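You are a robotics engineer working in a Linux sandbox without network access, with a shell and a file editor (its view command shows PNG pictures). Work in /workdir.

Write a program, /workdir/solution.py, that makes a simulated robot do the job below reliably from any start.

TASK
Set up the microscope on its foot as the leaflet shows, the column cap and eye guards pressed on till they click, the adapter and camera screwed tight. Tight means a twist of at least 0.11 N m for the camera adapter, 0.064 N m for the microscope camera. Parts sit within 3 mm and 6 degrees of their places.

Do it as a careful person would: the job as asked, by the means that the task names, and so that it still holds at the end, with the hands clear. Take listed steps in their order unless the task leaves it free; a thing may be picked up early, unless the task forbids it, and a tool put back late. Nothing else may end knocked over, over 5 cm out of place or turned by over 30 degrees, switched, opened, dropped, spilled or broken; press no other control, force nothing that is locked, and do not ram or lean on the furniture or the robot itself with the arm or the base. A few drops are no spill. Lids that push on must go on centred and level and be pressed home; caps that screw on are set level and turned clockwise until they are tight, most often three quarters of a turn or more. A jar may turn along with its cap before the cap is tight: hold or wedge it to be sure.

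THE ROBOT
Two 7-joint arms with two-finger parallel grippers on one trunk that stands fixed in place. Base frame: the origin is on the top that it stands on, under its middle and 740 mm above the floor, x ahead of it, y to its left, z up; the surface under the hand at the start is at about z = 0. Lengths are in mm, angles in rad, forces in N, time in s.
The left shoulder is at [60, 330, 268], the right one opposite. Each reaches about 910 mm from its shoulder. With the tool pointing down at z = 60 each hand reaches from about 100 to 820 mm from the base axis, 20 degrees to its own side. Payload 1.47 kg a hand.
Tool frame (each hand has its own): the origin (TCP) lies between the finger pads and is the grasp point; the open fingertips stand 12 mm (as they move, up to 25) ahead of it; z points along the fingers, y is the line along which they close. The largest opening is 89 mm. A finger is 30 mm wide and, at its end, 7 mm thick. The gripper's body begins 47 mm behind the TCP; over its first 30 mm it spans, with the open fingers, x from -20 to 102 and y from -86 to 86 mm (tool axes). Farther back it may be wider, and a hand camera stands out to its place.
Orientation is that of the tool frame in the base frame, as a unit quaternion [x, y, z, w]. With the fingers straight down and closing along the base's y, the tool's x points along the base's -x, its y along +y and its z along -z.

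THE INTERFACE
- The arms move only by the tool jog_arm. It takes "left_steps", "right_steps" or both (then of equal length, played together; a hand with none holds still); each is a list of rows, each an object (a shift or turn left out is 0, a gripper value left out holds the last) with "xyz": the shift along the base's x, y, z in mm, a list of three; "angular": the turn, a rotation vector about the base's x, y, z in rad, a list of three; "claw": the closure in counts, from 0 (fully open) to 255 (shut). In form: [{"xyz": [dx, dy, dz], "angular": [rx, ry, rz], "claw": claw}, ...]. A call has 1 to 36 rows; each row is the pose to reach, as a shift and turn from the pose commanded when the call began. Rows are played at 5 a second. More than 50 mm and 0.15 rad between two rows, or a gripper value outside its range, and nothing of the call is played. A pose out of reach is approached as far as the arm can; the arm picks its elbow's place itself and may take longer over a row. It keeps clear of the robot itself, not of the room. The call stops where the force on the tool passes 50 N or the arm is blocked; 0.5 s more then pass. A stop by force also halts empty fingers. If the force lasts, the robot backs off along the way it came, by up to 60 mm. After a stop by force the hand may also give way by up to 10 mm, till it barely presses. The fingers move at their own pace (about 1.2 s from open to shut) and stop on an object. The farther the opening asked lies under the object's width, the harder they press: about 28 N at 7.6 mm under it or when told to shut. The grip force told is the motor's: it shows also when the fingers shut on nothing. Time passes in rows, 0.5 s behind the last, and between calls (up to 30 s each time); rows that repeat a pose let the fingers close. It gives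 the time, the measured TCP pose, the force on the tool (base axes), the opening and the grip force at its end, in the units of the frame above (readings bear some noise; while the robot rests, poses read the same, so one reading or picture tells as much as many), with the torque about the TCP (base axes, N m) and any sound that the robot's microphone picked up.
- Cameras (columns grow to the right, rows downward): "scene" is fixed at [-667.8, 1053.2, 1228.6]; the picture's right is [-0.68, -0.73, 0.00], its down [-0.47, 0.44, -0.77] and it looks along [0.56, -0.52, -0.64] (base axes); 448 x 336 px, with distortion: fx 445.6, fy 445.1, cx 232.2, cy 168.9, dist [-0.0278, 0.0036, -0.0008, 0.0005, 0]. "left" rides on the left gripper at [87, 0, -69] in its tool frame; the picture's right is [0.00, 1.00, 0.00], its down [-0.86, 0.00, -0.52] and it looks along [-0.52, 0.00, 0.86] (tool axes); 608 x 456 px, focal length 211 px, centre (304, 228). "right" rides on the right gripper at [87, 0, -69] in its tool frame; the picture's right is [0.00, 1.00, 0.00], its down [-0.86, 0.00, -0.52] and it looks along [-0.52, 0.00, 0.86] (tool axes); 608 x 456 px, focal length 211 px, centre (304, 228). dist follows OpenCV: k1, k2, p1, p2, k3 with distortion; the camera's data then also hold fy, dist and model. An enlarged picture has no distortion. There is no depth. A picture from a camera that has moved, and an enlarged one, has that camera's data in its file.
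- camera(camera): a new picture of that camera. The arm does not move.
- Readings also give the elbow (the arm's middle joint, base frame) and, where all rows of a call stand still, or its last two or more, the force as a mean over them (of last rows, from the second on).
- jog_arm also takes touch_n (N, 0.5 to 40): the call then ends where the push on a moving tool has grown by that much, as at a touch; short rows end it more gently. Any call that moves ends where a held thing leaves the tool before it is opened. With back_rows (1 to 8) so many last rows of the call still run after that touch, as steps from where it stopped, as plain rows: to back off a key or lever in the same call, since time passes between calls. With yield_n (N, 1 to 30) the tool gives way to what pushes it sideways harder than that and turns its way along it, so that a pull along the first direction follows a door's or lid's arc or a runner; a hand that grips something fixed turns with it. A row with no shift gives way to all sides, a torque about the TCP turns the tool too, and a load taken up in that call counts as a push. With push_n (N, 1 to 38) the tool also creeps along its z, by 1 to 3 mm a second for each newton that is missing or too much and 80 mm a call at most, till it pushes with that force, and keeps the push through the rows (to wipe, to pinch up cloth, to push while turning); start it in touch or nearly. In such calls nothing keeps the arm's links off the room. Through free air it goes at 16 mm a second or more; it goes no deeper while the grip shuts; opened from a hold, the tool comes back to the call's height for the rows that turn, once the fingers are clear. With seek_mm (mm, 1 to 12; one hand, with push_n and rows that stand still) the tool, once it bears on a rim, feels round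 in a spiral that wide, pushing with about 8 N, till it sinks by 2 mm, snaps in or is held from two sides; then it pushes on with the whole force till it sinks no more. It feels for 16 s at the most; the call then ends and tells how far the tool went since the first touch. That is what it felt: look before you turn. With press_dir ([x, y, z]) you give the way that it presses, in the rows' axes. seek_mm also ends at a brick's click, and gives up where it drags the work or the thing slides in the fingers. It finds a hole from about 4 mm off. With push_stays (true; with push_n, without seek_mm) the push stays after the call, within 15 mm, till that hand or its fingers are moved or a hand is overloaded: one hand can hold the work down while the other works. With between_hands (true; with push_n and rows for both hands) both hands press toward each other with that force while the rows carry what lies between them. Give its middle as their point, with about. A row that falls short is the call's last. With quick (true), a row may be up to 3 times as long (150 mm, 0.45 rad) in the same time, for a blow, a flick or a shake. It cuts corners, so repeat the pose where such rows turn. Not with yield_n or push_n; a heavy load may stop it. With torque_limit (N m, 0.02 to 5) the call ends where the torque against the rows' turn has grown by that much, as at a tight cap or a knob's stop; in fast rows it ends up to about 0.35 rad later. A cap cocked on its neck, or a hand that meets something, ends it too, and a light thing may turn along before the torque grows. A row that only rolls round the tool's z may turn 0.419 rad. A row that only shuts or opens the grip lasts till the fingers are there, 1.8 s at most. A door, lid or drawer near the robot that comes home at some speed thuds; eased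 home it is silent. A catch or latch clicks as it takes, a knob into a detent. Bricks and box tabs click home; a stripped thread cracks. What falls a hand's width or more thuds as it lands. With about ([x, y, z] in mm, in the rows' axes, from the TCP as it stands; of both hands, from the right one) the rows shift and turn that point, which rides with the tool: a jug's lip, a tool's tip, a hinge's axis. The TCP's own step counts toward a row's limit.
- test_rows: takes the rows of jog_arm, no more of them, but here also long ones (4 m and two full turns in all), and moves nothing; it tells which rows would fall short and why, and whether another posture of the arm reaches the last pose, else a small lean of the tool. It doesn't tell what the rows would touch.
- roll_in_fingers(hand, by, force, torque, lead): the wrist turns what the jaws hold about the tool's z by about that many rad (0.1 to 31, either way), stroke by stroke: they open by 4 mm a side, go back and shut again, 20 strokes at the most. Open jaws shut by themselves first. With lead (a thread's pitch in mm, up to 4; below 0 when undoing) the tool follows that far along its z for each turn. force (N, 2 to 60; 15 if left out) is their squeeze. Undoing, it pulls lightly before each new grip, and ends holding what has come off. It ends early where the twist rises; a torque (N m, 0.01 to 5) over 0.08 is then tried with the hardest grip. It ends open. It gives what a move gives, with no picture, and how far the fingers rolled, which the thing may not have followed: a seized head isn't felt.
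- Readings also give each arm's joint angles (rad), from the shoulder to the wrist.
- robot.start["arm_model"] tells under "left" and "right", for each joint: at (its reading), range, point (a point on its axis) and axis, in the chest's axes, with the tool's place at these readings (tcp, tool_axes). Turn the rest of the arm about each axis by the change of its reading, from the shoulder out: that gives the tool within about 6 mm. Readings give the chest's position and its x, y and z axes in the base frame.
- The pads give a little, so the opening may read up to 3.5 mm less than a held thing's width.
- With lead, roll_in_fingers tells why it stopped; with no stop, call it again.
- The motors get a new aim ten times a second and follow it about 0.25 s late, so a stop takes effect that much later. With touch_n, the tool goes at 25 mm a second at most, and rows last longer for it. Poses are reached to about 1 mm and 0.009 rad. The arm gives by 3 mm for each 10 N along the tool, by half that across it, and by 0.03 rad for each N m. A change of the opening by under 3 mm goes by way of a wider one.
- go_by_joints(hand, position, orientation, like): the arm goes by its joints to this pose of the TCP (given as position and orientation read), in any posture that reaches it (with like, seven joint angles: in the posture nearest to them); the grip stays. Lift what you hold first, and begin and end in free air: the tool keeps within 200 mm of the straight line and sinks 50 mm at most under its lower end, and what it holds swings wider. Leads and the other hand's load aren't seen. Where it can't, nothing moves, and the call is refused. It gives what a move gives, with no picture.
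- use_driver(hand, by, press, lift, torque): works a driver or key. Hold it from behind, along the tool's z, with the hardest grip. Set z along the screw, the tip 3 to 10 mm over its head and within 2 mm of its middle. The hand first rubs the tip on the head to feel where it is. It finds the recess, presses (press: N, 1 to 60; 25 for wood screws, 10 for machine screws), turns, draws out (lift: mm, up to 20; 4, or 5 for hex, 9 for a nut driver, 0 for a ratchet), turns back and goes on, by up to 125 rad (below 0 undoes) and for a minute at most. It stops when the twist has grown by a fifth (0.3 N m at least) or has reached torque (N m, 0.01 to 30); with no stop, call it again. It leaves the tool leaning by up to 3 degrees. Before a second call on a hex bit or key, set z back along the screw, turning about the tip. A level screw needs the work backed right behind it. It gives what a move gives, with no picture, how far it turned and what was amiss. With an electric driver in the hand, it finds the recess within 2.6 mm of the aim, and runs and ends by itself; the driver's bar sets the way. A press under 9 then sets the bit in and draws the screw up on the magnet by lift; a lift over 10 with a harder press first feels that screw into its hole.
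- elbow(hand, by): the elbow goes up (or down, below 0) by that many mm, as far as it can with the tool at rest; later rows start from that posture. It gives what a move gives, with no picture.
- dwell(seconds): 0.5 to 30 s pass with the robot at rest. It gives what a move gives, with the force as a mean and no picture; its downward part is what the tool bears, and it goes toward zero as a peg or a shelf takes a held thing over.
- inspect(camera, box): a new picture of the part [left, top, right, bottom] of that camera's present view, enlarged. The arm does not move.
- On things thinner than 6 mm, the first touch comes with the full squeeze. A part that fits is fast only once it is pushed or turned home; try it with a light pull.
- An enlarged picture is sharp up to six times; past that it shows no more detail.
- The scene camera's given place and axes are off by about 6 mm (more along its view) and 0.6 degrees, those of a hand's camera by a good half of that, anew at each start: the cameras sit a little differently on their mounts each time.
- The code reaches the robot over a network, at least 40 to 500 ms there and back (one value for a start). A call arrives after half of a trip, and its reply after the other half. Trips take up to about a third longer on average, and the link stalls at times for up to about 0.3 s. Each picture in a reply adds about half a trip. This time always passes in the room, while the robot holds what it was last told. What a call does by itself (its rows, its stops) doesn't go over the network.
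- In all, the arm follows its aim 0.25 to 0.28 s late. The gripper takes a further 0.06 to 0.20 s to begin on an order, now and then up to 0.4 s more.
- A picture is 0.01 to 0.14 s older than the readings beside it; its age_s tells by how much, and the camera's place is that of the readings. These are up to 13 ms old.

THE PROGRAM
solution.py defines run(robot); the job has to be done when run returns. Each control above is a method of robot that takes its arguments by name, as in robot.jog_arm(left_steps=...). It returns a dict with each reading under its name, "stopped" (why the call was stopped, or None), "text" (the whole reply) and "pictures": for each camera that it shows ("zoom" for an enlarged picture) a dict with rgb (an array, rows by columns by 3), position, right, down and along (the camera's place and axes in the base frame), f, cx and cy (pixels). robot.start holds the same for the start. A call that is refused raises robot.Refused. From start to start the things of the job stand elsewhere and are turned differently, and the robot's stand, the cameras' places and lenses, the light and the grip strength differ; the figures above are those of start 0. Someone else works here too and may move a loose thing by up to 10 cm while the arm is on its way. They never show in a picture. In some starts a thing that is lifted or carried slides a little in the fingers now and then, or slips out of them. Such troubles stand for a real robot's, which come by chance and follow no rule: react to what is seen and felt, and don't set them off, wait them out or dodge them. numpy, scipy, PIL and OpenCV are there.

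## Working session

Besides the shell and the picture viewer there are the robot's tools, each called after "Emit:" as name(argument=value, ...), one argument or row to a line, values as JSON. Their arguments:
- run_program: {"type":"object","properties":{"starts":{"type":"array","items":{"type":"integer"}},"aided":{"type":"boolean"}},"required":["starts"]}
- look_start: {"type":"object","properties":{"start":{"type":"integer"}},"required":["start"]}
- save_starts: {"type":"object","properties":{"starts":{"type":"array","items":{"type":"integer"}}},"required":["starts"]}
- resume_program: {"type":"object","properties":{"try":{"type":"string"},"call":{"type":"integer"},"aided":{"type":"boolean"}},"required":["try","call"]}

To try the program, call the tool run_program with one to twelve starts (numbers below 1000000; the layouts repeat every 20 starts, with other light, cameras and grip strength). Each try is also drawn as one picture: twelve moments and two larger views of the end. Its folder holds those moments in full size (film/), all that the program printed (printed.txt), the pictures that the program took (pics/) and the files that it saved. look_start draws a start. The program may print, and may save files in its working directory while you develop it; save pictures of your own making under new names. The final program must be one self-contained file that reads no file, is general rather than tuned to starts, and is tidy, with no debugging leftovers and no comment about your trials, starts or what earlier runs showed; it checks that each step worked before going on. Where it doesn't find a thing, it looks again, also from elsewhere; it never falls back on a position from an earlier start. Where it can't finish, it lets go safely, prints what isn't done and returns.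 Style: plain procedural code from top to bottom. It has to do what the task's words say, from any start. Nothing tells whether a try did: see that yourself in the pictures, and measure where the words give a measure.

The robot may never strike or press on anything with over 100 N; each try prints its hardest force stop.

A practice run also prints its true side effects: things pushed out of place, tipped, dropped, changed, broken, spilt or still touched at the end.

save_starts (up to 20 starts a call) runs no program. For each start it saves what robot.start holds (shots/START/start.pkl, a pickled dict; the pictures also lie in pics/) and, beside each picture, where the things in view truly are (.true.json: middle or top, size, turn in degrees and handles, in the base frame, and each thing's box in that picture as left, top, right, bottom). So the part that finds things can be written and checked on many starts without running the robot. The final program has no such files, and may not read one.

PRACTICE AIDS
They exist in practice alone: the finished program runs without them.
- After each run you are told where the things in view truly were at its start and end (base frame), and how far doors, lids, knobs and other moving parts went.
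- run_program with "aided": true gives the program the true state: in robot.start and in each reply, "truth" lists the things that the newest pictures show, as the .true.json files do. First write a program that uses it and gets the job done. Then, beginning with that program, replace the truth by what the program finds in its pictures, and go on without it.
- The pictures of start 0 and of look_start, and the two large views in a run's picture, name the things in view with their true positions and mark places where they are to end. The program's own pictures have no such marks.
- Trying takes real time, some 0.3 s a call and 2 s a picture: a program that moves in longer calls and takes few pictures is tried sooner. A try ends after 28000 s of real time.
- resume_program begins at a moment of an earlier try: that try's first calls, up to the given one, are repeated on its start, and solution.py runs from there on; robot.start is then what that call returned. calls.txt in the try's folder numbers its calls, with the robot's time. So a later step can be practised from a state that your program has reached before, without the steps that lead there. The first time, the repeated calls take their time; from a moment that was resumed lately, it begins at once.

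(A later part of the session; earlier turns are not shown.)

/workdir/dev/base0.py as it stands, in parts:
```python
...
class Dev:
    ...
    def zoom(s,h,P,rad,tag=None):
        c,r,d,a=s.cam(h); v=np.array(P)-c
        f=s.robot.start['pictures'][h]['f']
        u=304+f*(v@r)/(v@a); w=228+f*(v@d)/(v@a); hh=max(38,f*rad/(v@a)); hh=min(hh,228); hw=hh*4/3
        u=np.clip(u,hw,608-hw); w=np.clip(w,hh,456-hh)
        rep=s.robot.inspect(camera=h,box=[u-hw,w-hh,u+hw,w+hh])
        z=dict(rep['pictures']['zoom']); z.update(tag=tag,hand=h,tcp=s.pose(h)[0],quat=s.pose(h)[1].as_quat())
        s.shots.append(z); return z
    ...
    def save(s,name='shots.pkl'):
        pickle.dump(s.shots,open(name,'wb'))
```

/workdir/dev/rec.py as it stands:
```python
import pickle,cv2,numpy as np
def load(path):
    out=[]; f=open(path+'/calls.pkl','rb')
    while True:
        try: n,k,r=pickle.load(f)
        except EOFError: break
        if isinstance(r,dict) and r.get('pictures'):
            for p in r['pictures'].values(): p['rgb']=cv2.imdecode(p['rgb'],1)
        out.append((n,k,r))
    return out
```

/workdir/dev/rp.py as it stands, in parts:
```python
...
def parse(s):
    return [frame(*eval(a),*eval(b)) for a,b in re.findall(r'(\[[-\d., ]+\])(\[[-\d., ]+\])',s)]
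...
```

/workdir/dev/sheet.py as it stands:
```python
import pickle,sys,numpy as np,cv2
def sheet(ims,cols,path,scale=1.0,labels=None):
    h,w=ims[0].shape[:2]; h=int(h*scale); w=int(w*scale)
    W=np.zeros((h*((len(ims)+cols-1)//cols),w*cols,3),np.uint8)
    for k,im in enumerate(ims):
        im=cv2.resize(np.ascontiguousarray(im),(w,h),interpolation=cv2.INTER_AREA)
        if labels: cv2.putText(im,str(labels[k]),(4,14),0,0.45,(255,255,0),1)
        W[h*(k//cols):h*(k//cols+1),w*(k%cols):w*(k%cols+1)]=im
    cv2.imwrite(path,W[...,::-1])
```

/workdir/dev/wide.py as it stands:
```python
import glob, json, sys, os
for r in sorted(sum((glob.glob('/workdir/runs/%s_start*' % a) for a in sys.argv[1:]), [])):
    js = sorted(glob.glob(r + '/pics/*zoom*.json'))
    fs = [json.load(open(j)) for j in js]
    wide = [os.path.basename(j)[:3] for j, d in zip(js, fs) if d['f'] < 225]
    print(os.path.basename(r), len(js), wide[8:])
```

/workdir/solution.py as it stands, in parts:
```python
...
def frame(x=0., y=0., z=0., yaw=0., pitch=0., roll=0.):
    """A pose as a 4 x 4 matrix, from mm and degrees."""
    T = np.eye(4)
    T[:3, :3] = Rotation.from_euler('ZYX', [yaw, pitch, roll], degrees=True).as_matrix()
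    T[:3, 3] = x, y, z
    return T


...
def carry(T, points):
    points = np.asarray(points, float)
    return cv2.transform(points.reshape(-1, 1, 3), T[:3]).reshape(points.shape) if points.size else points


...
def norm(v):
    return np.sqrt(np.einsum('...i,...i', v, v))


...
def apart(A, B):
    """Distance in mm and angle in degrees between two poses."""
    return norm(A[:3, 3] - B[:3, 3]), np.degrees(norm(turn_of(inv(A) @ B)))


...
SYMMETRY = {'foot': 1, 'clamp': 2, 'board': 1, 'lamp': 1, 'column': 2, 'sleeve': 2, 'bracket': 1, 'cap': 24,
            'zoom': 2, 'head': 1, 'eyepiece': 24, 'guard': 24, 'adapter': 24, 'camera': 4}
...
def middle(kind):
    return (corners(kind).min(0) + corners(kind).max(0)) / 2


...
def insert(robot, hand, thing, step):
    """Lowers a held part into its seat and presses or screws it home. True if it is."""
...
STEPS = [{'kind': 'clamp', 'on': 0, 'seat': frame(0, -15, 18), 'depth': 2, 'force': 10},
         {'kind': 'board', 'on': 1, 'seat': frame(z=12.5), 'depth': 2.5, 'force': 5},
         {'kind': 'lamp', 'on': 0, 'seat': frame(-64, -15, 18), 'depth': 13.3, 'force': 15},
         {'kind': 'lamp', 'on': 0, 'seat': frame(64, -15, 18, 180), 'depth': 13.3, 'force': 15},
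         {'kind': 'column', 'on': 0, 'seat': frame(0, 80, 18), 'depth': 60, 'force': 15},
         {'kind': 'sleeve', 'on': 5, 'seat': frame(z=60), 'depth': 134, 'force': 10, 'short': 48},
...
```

```bash
cd /workdir; md5sum solution.py runs/041_start213/solution.py; python dev/wide.py 041; python - <<'E'
import glob, os, json
from PIL import Image, ImageDraw
num = lambda p: int(os.path.basename(p).split('_')[0])
items = []
runs = sorted(glob.glob('/workdir/runs/041_start*'))
Z = {r: sorted(glob.glob(r + '/pics/*zoom.png'), key=num) for r in runs}
items += [Z[r][-1] for r in runs]
items += sorted(glob.glob('/workdir/runs/041_start217/film/[0-9]*.png'))[-2:]
for r in runs:
    for k, p in enumerate(Z[r]):
        if k > 7 and json.load(open(p[:-3] + 'json'))['f'] < 225: items += Z[r][k - 1:k + 2]
W, H, C = 304, 228, 6
s = Image.new('RGB', (W * C, H * -(-len(items) // C)))
for k, p in enumerate(items):
    im = Image.open(p).convert('RGB').resize((W, H)); ImageDraw.Draw(im).text((4, 4), p.split('/')[3][-3:] + ' %d' % num(p), fill='red')
    s.paste(im, (k % C * W, k // C * H))
s.save('/workdir/v/chk_041.png')
E
cd dev; python - <<'E'
from data import *
# x, y, yaw of: foot, clamp, board, column, sleeve, bracket, cap, zoom, head, adapter; then guards, lamps
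D = {213: [(359,103,-87),(345,103,-87),(345,103,-87),(439,107,93),(439,107,93),(385,104,-87),(438,107,0),(344,103,-88),(338,102,-87),(364,103,0),(281,130),(284,68),(347,46),(341,159)],
214: [(374,-137,-92),(359,-137,-92),(359,-136,-91),(453,-140,-92),(454,-140,89),(399,-139,-92),(453,-140,0),(358,-138,-95),(351,-138,-95),(378,-140,0),(299,-103),(294,-165),(361,-80),(357,-194)],
215: [(370,-250,-90),(355,-250,90),(355,-250,-90),(450,-250,90),(450,-250,-90),(395,-250,-90),(449,-250,0),(354,-250,87),(347,-250,-93),(374,-251,0),(291,-278),(294,-216),(355,-307),(355,-193)],
216: [(290,-292,97),(306,-290,97),(306,-290,97),(212,-302,97),(211,-302,-83),(265,-296,97),(213,-302,0),(307,-291,99),(313,-290,101),(287,-295,0),(362,-250),(373,-310),(299,-234),(312,-347)],
217: [(368,87,-89),(353,87,90),(353,87,-90),(447,88,-90),(447,88,-90),(393,88,-90),(446,89,0),(352,88,91),(346,88,-87),(372,89,0),(292,55),(292,55),(352,144),(353,30)],
218: [(375,9,-91),(360,9,-91),(360,10,-91),(455,8,89),(455,8,-91),(400,9,-91),(454,8,0),(360,10,88),(353,10,-90),(380,10,0),(298,42),(298,-21),(360,-48),(361,65)],
219: [(425,6,-170),(422,20,10),(423,20,-169),(439,-72,10),(440,-73,10),(430,-19,-170),(439,-71,0),(423,21,11),(422,27,-168),(427,1,0),(380,75),(441,88),(478,31),(366,10)],
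224: [(367,-138,-93),(353,-137,-93),(353,-136,-93),(447,-142,-93),(447,-142,-93),(393,-140,-93),(446,-142,0),(351,-138,-96),(345,-137,-96),(371,-140,0),(287,-163),(293,-101),(349,-194),(355,-80)],
229: [(393,20,-89),(378,20,-89),(377,20,-89),(472,21,91),(472,21,-89),(418,20,-89),(471,21,0),(376,19,88),(369,19,-92),(396,17,0),(313,-10),(316,52),(376,76),(379,-37)],
231: [(264,-260,94),(279,-259,-86),(279,-259,94),(184,-265,-86),(184,-265,-86),(238,-261,94),(185,-265,0),(280,-257,91),(286,-257,92),(260,-258,0),(343,-286),(341,-224),(274,-202),(283,-315)]}
K = 'foot clamp board column sleeve bracket cap zoom head adapter'.split(); order = ['foot'] + [s['kind'] for s in STEPS]
for n, d in D.items():
    T = {k: frame(x, y, 0, d[0][2] + (a - d[0][2] + 90) % 180 - 90) @ frame(*-middle(k)[:2]) for k, (x, y, a) in zip(K, d)}
    nominal = [T['foot']]; mm, deg, far = [], [], []
    for s in STEPS:
        k = s['kind']; nominal.append(nominal[s['on']] @ s['seat'])
        if k in K:
            seat = T[order[s['on']]] @ s['seat']
            mm.append((round(norm((carry(seat, middle(k)) - carry(T[k], middle(k)))[:2]), 1), k))
            if SYMMETRY[k] < 4: deg.append(round(apart(nominal[-1], T[k])[1]))
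        elif k in ('guard', 'lamp'):
            pts = np.array(d[10:12] if k == 'guard' else d[12:])
            seat = T['head'] @ STEPS[s['on'] - 1]['seat'] @ s['seat'] if k == 'guard' else nominal[-1]
            e = norm(pts - carry(seat, middle(k))[:2]).min()
            if e < 30:
                mm.append((round(e, 1), k))
                if k == 'guard': far.append(round(float(norm(np.insert(pts, 2, 269, 1) - carry(nominal[-1], middle(k))).min()), 1))
    print(n, 'worst on its bearer', max(mm), 'worst turn', max(deg), 'guards from foot', far)
E
```

```text
f653f1e551cf4413b8b2c444e7c9a01f  solution.py
f653f1e551cf4413b8b2c444e7c9a01f  runs/041_start213/solution.py
041_start213 92 ['094', '116', '140', '541']
041_start214 75 ['567']
041_start215 67 []
041_start216 78 ['093', '106', '117']
041_start217 70 []
041_start218 75 ['096', '259']
041_start219 65 []
041_start224 74 ['116']
041_start229 78 ['521']
041_start231 71 []
213 worst on its bearer (np.float64(1.8), 'guard') worst turn 1 guards from foot [3.6, 3.4]
214 worst on its bearer (np.float64(2.2), 'head') worst turn 3 guards from foot [5.6, 3.2]
215 worst on its bearer (np.float64(2.1), 'head') worst turn 3 guards from foot [6.4, 4.3]
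216 worst on its bearer (np.float64(2.1), 'guard') worst turn 4 guards from foot [4.0, 7.4]
217 worst on its bearer (np.float64(2.0), 'guard') worst turn 2 guards from foot [3.5]
218 worst on its bearer (np.float64(2.1), 'head') worst turn 1 guards from foot [3.4, 4.4]
219 worst on its bearer (np.float64(1.8), 'guard') worst turn 2 guards from foot [3.2, 4.8]
224 worst on its bearer (np.float64(1.7), 'guard') worst turn 3 guards from foot [5.6, 3.6]
229 worst on its bearer (np.float64(2.1), 'head') worst turn 3 guards from foot [7.4, 4.1]
231 worst on its bearer (np.float64(2.2), 'guard') worst turn 3 guards from foot [5.9, 3.9]
```

View /workdir/v/chk_041.png

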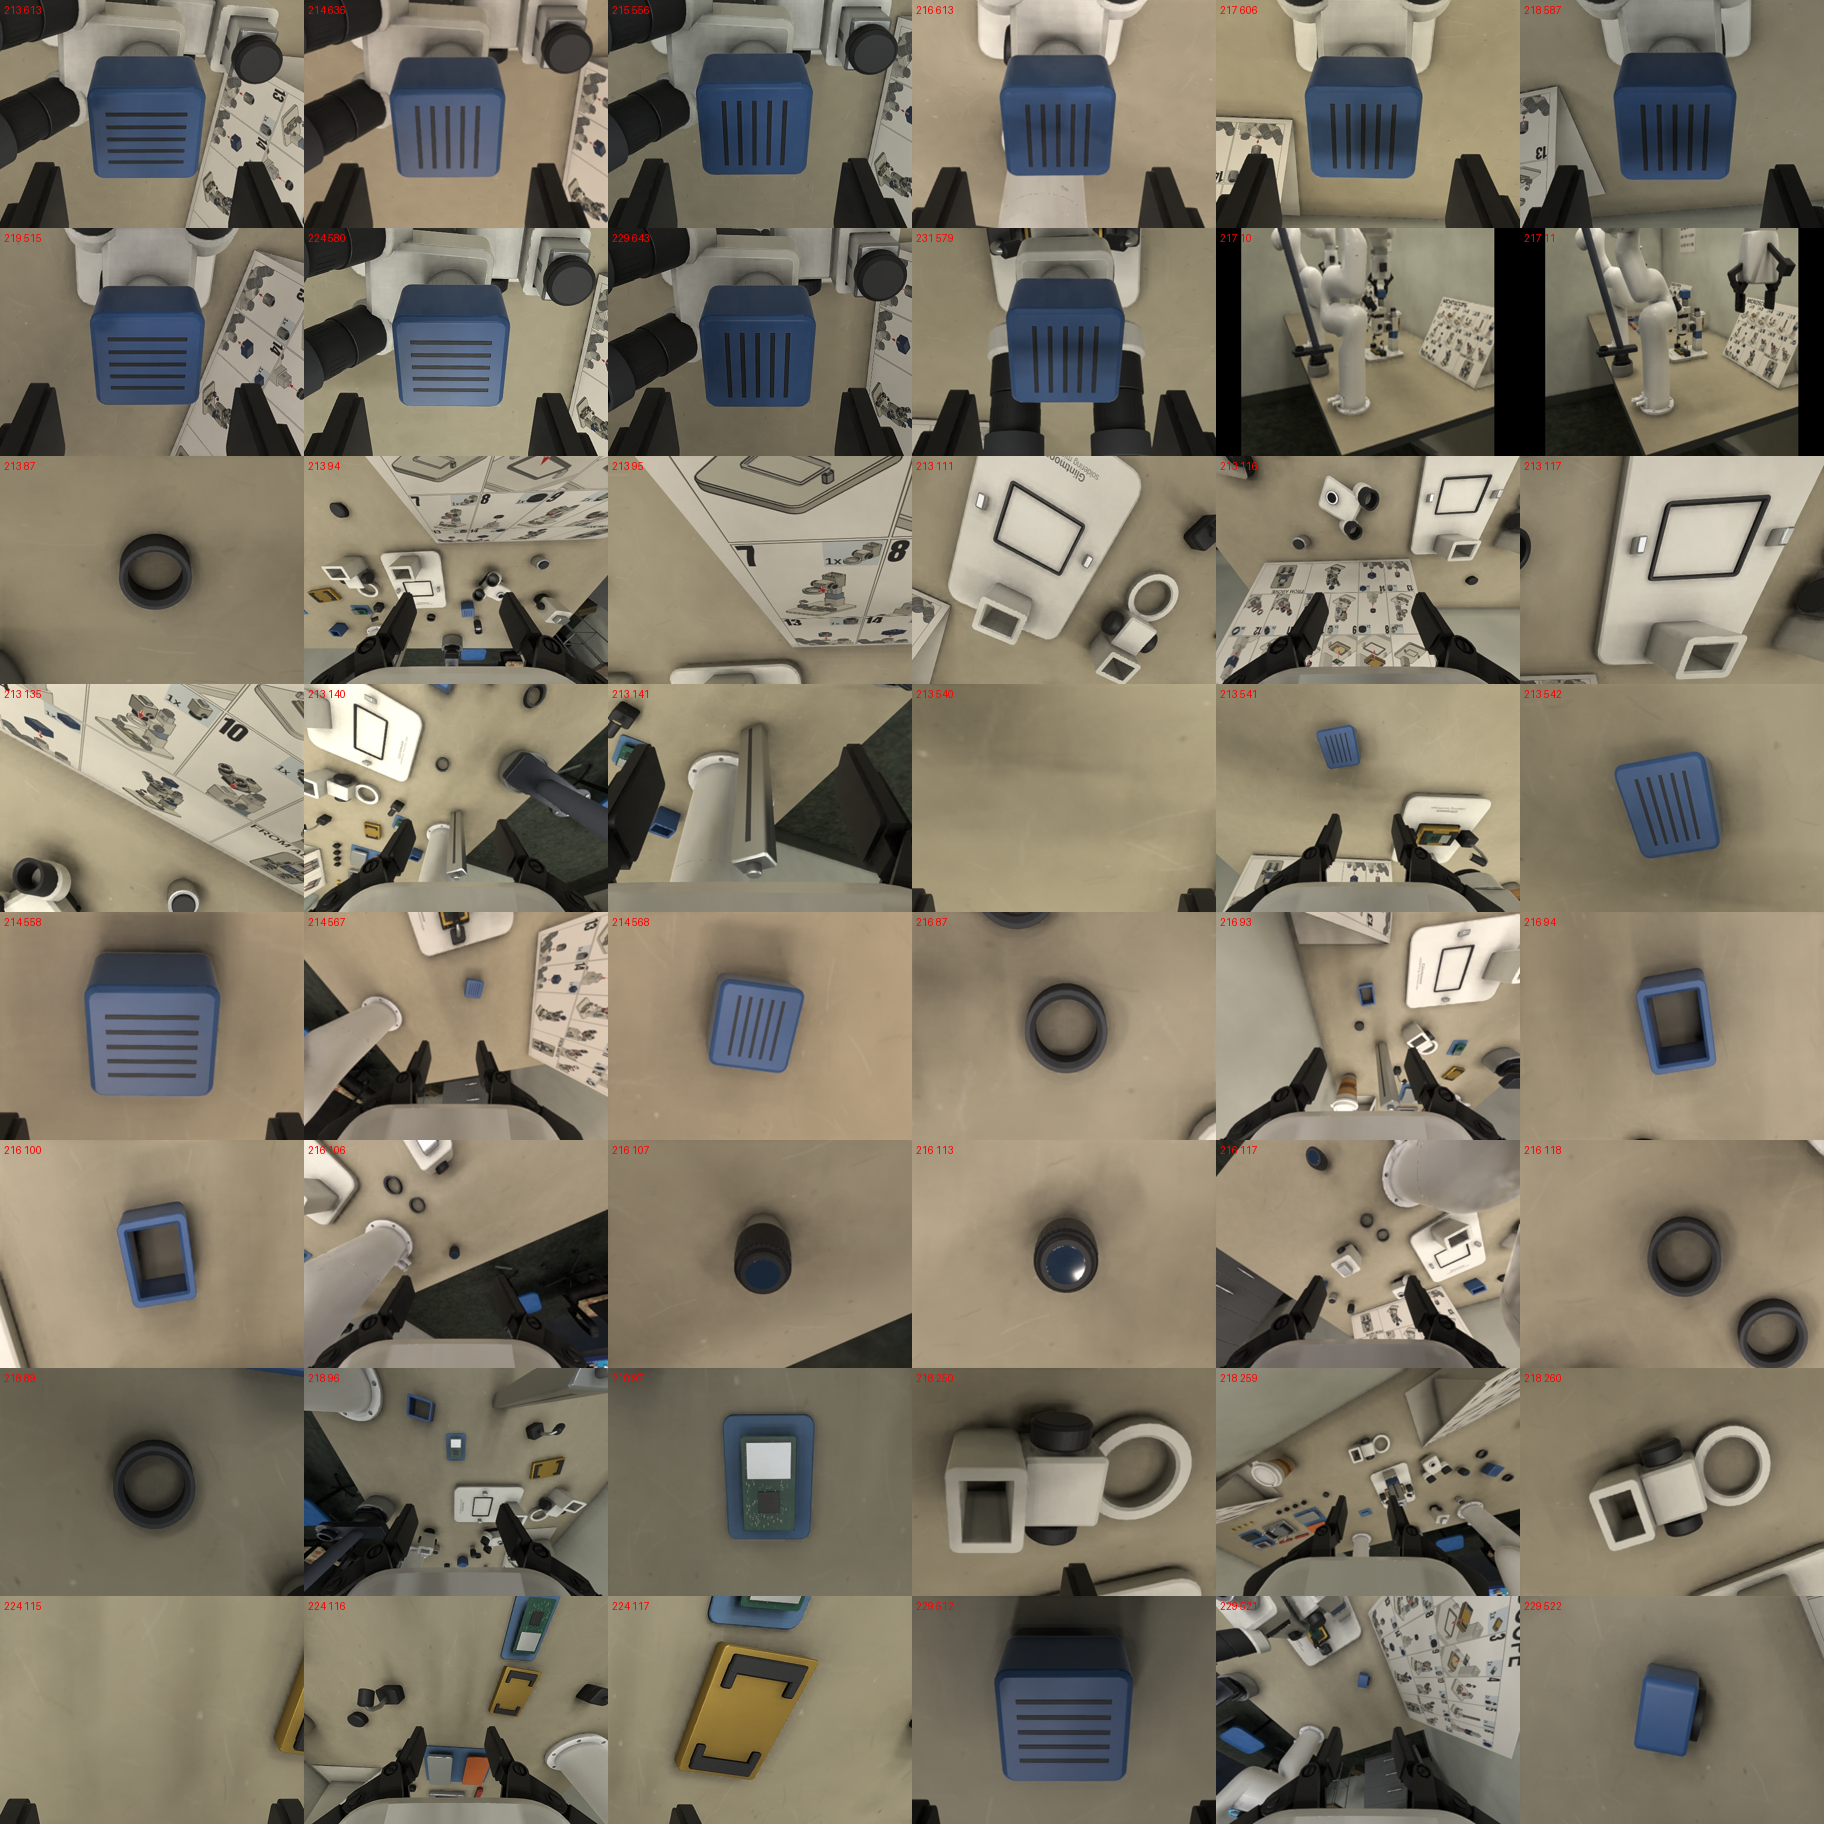

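```bash
cd /workdir && md5sum solution.py dev/final_v10.py && python3 -c "import ast;ast.parse(open('solution.py').read());print('parses')" && wc -l solution.py && grep -nE "open\(|truth|pickle|imwrite|\.save\(|np\.load" solution.py | head
```

```text
f653f1e551cf4413b8b2c444e7c9a01f  solution.py
f653f1e551cf4413b8b2c444e7c9a01f  dev/final_v10.py
parses
2038 solution.py
```

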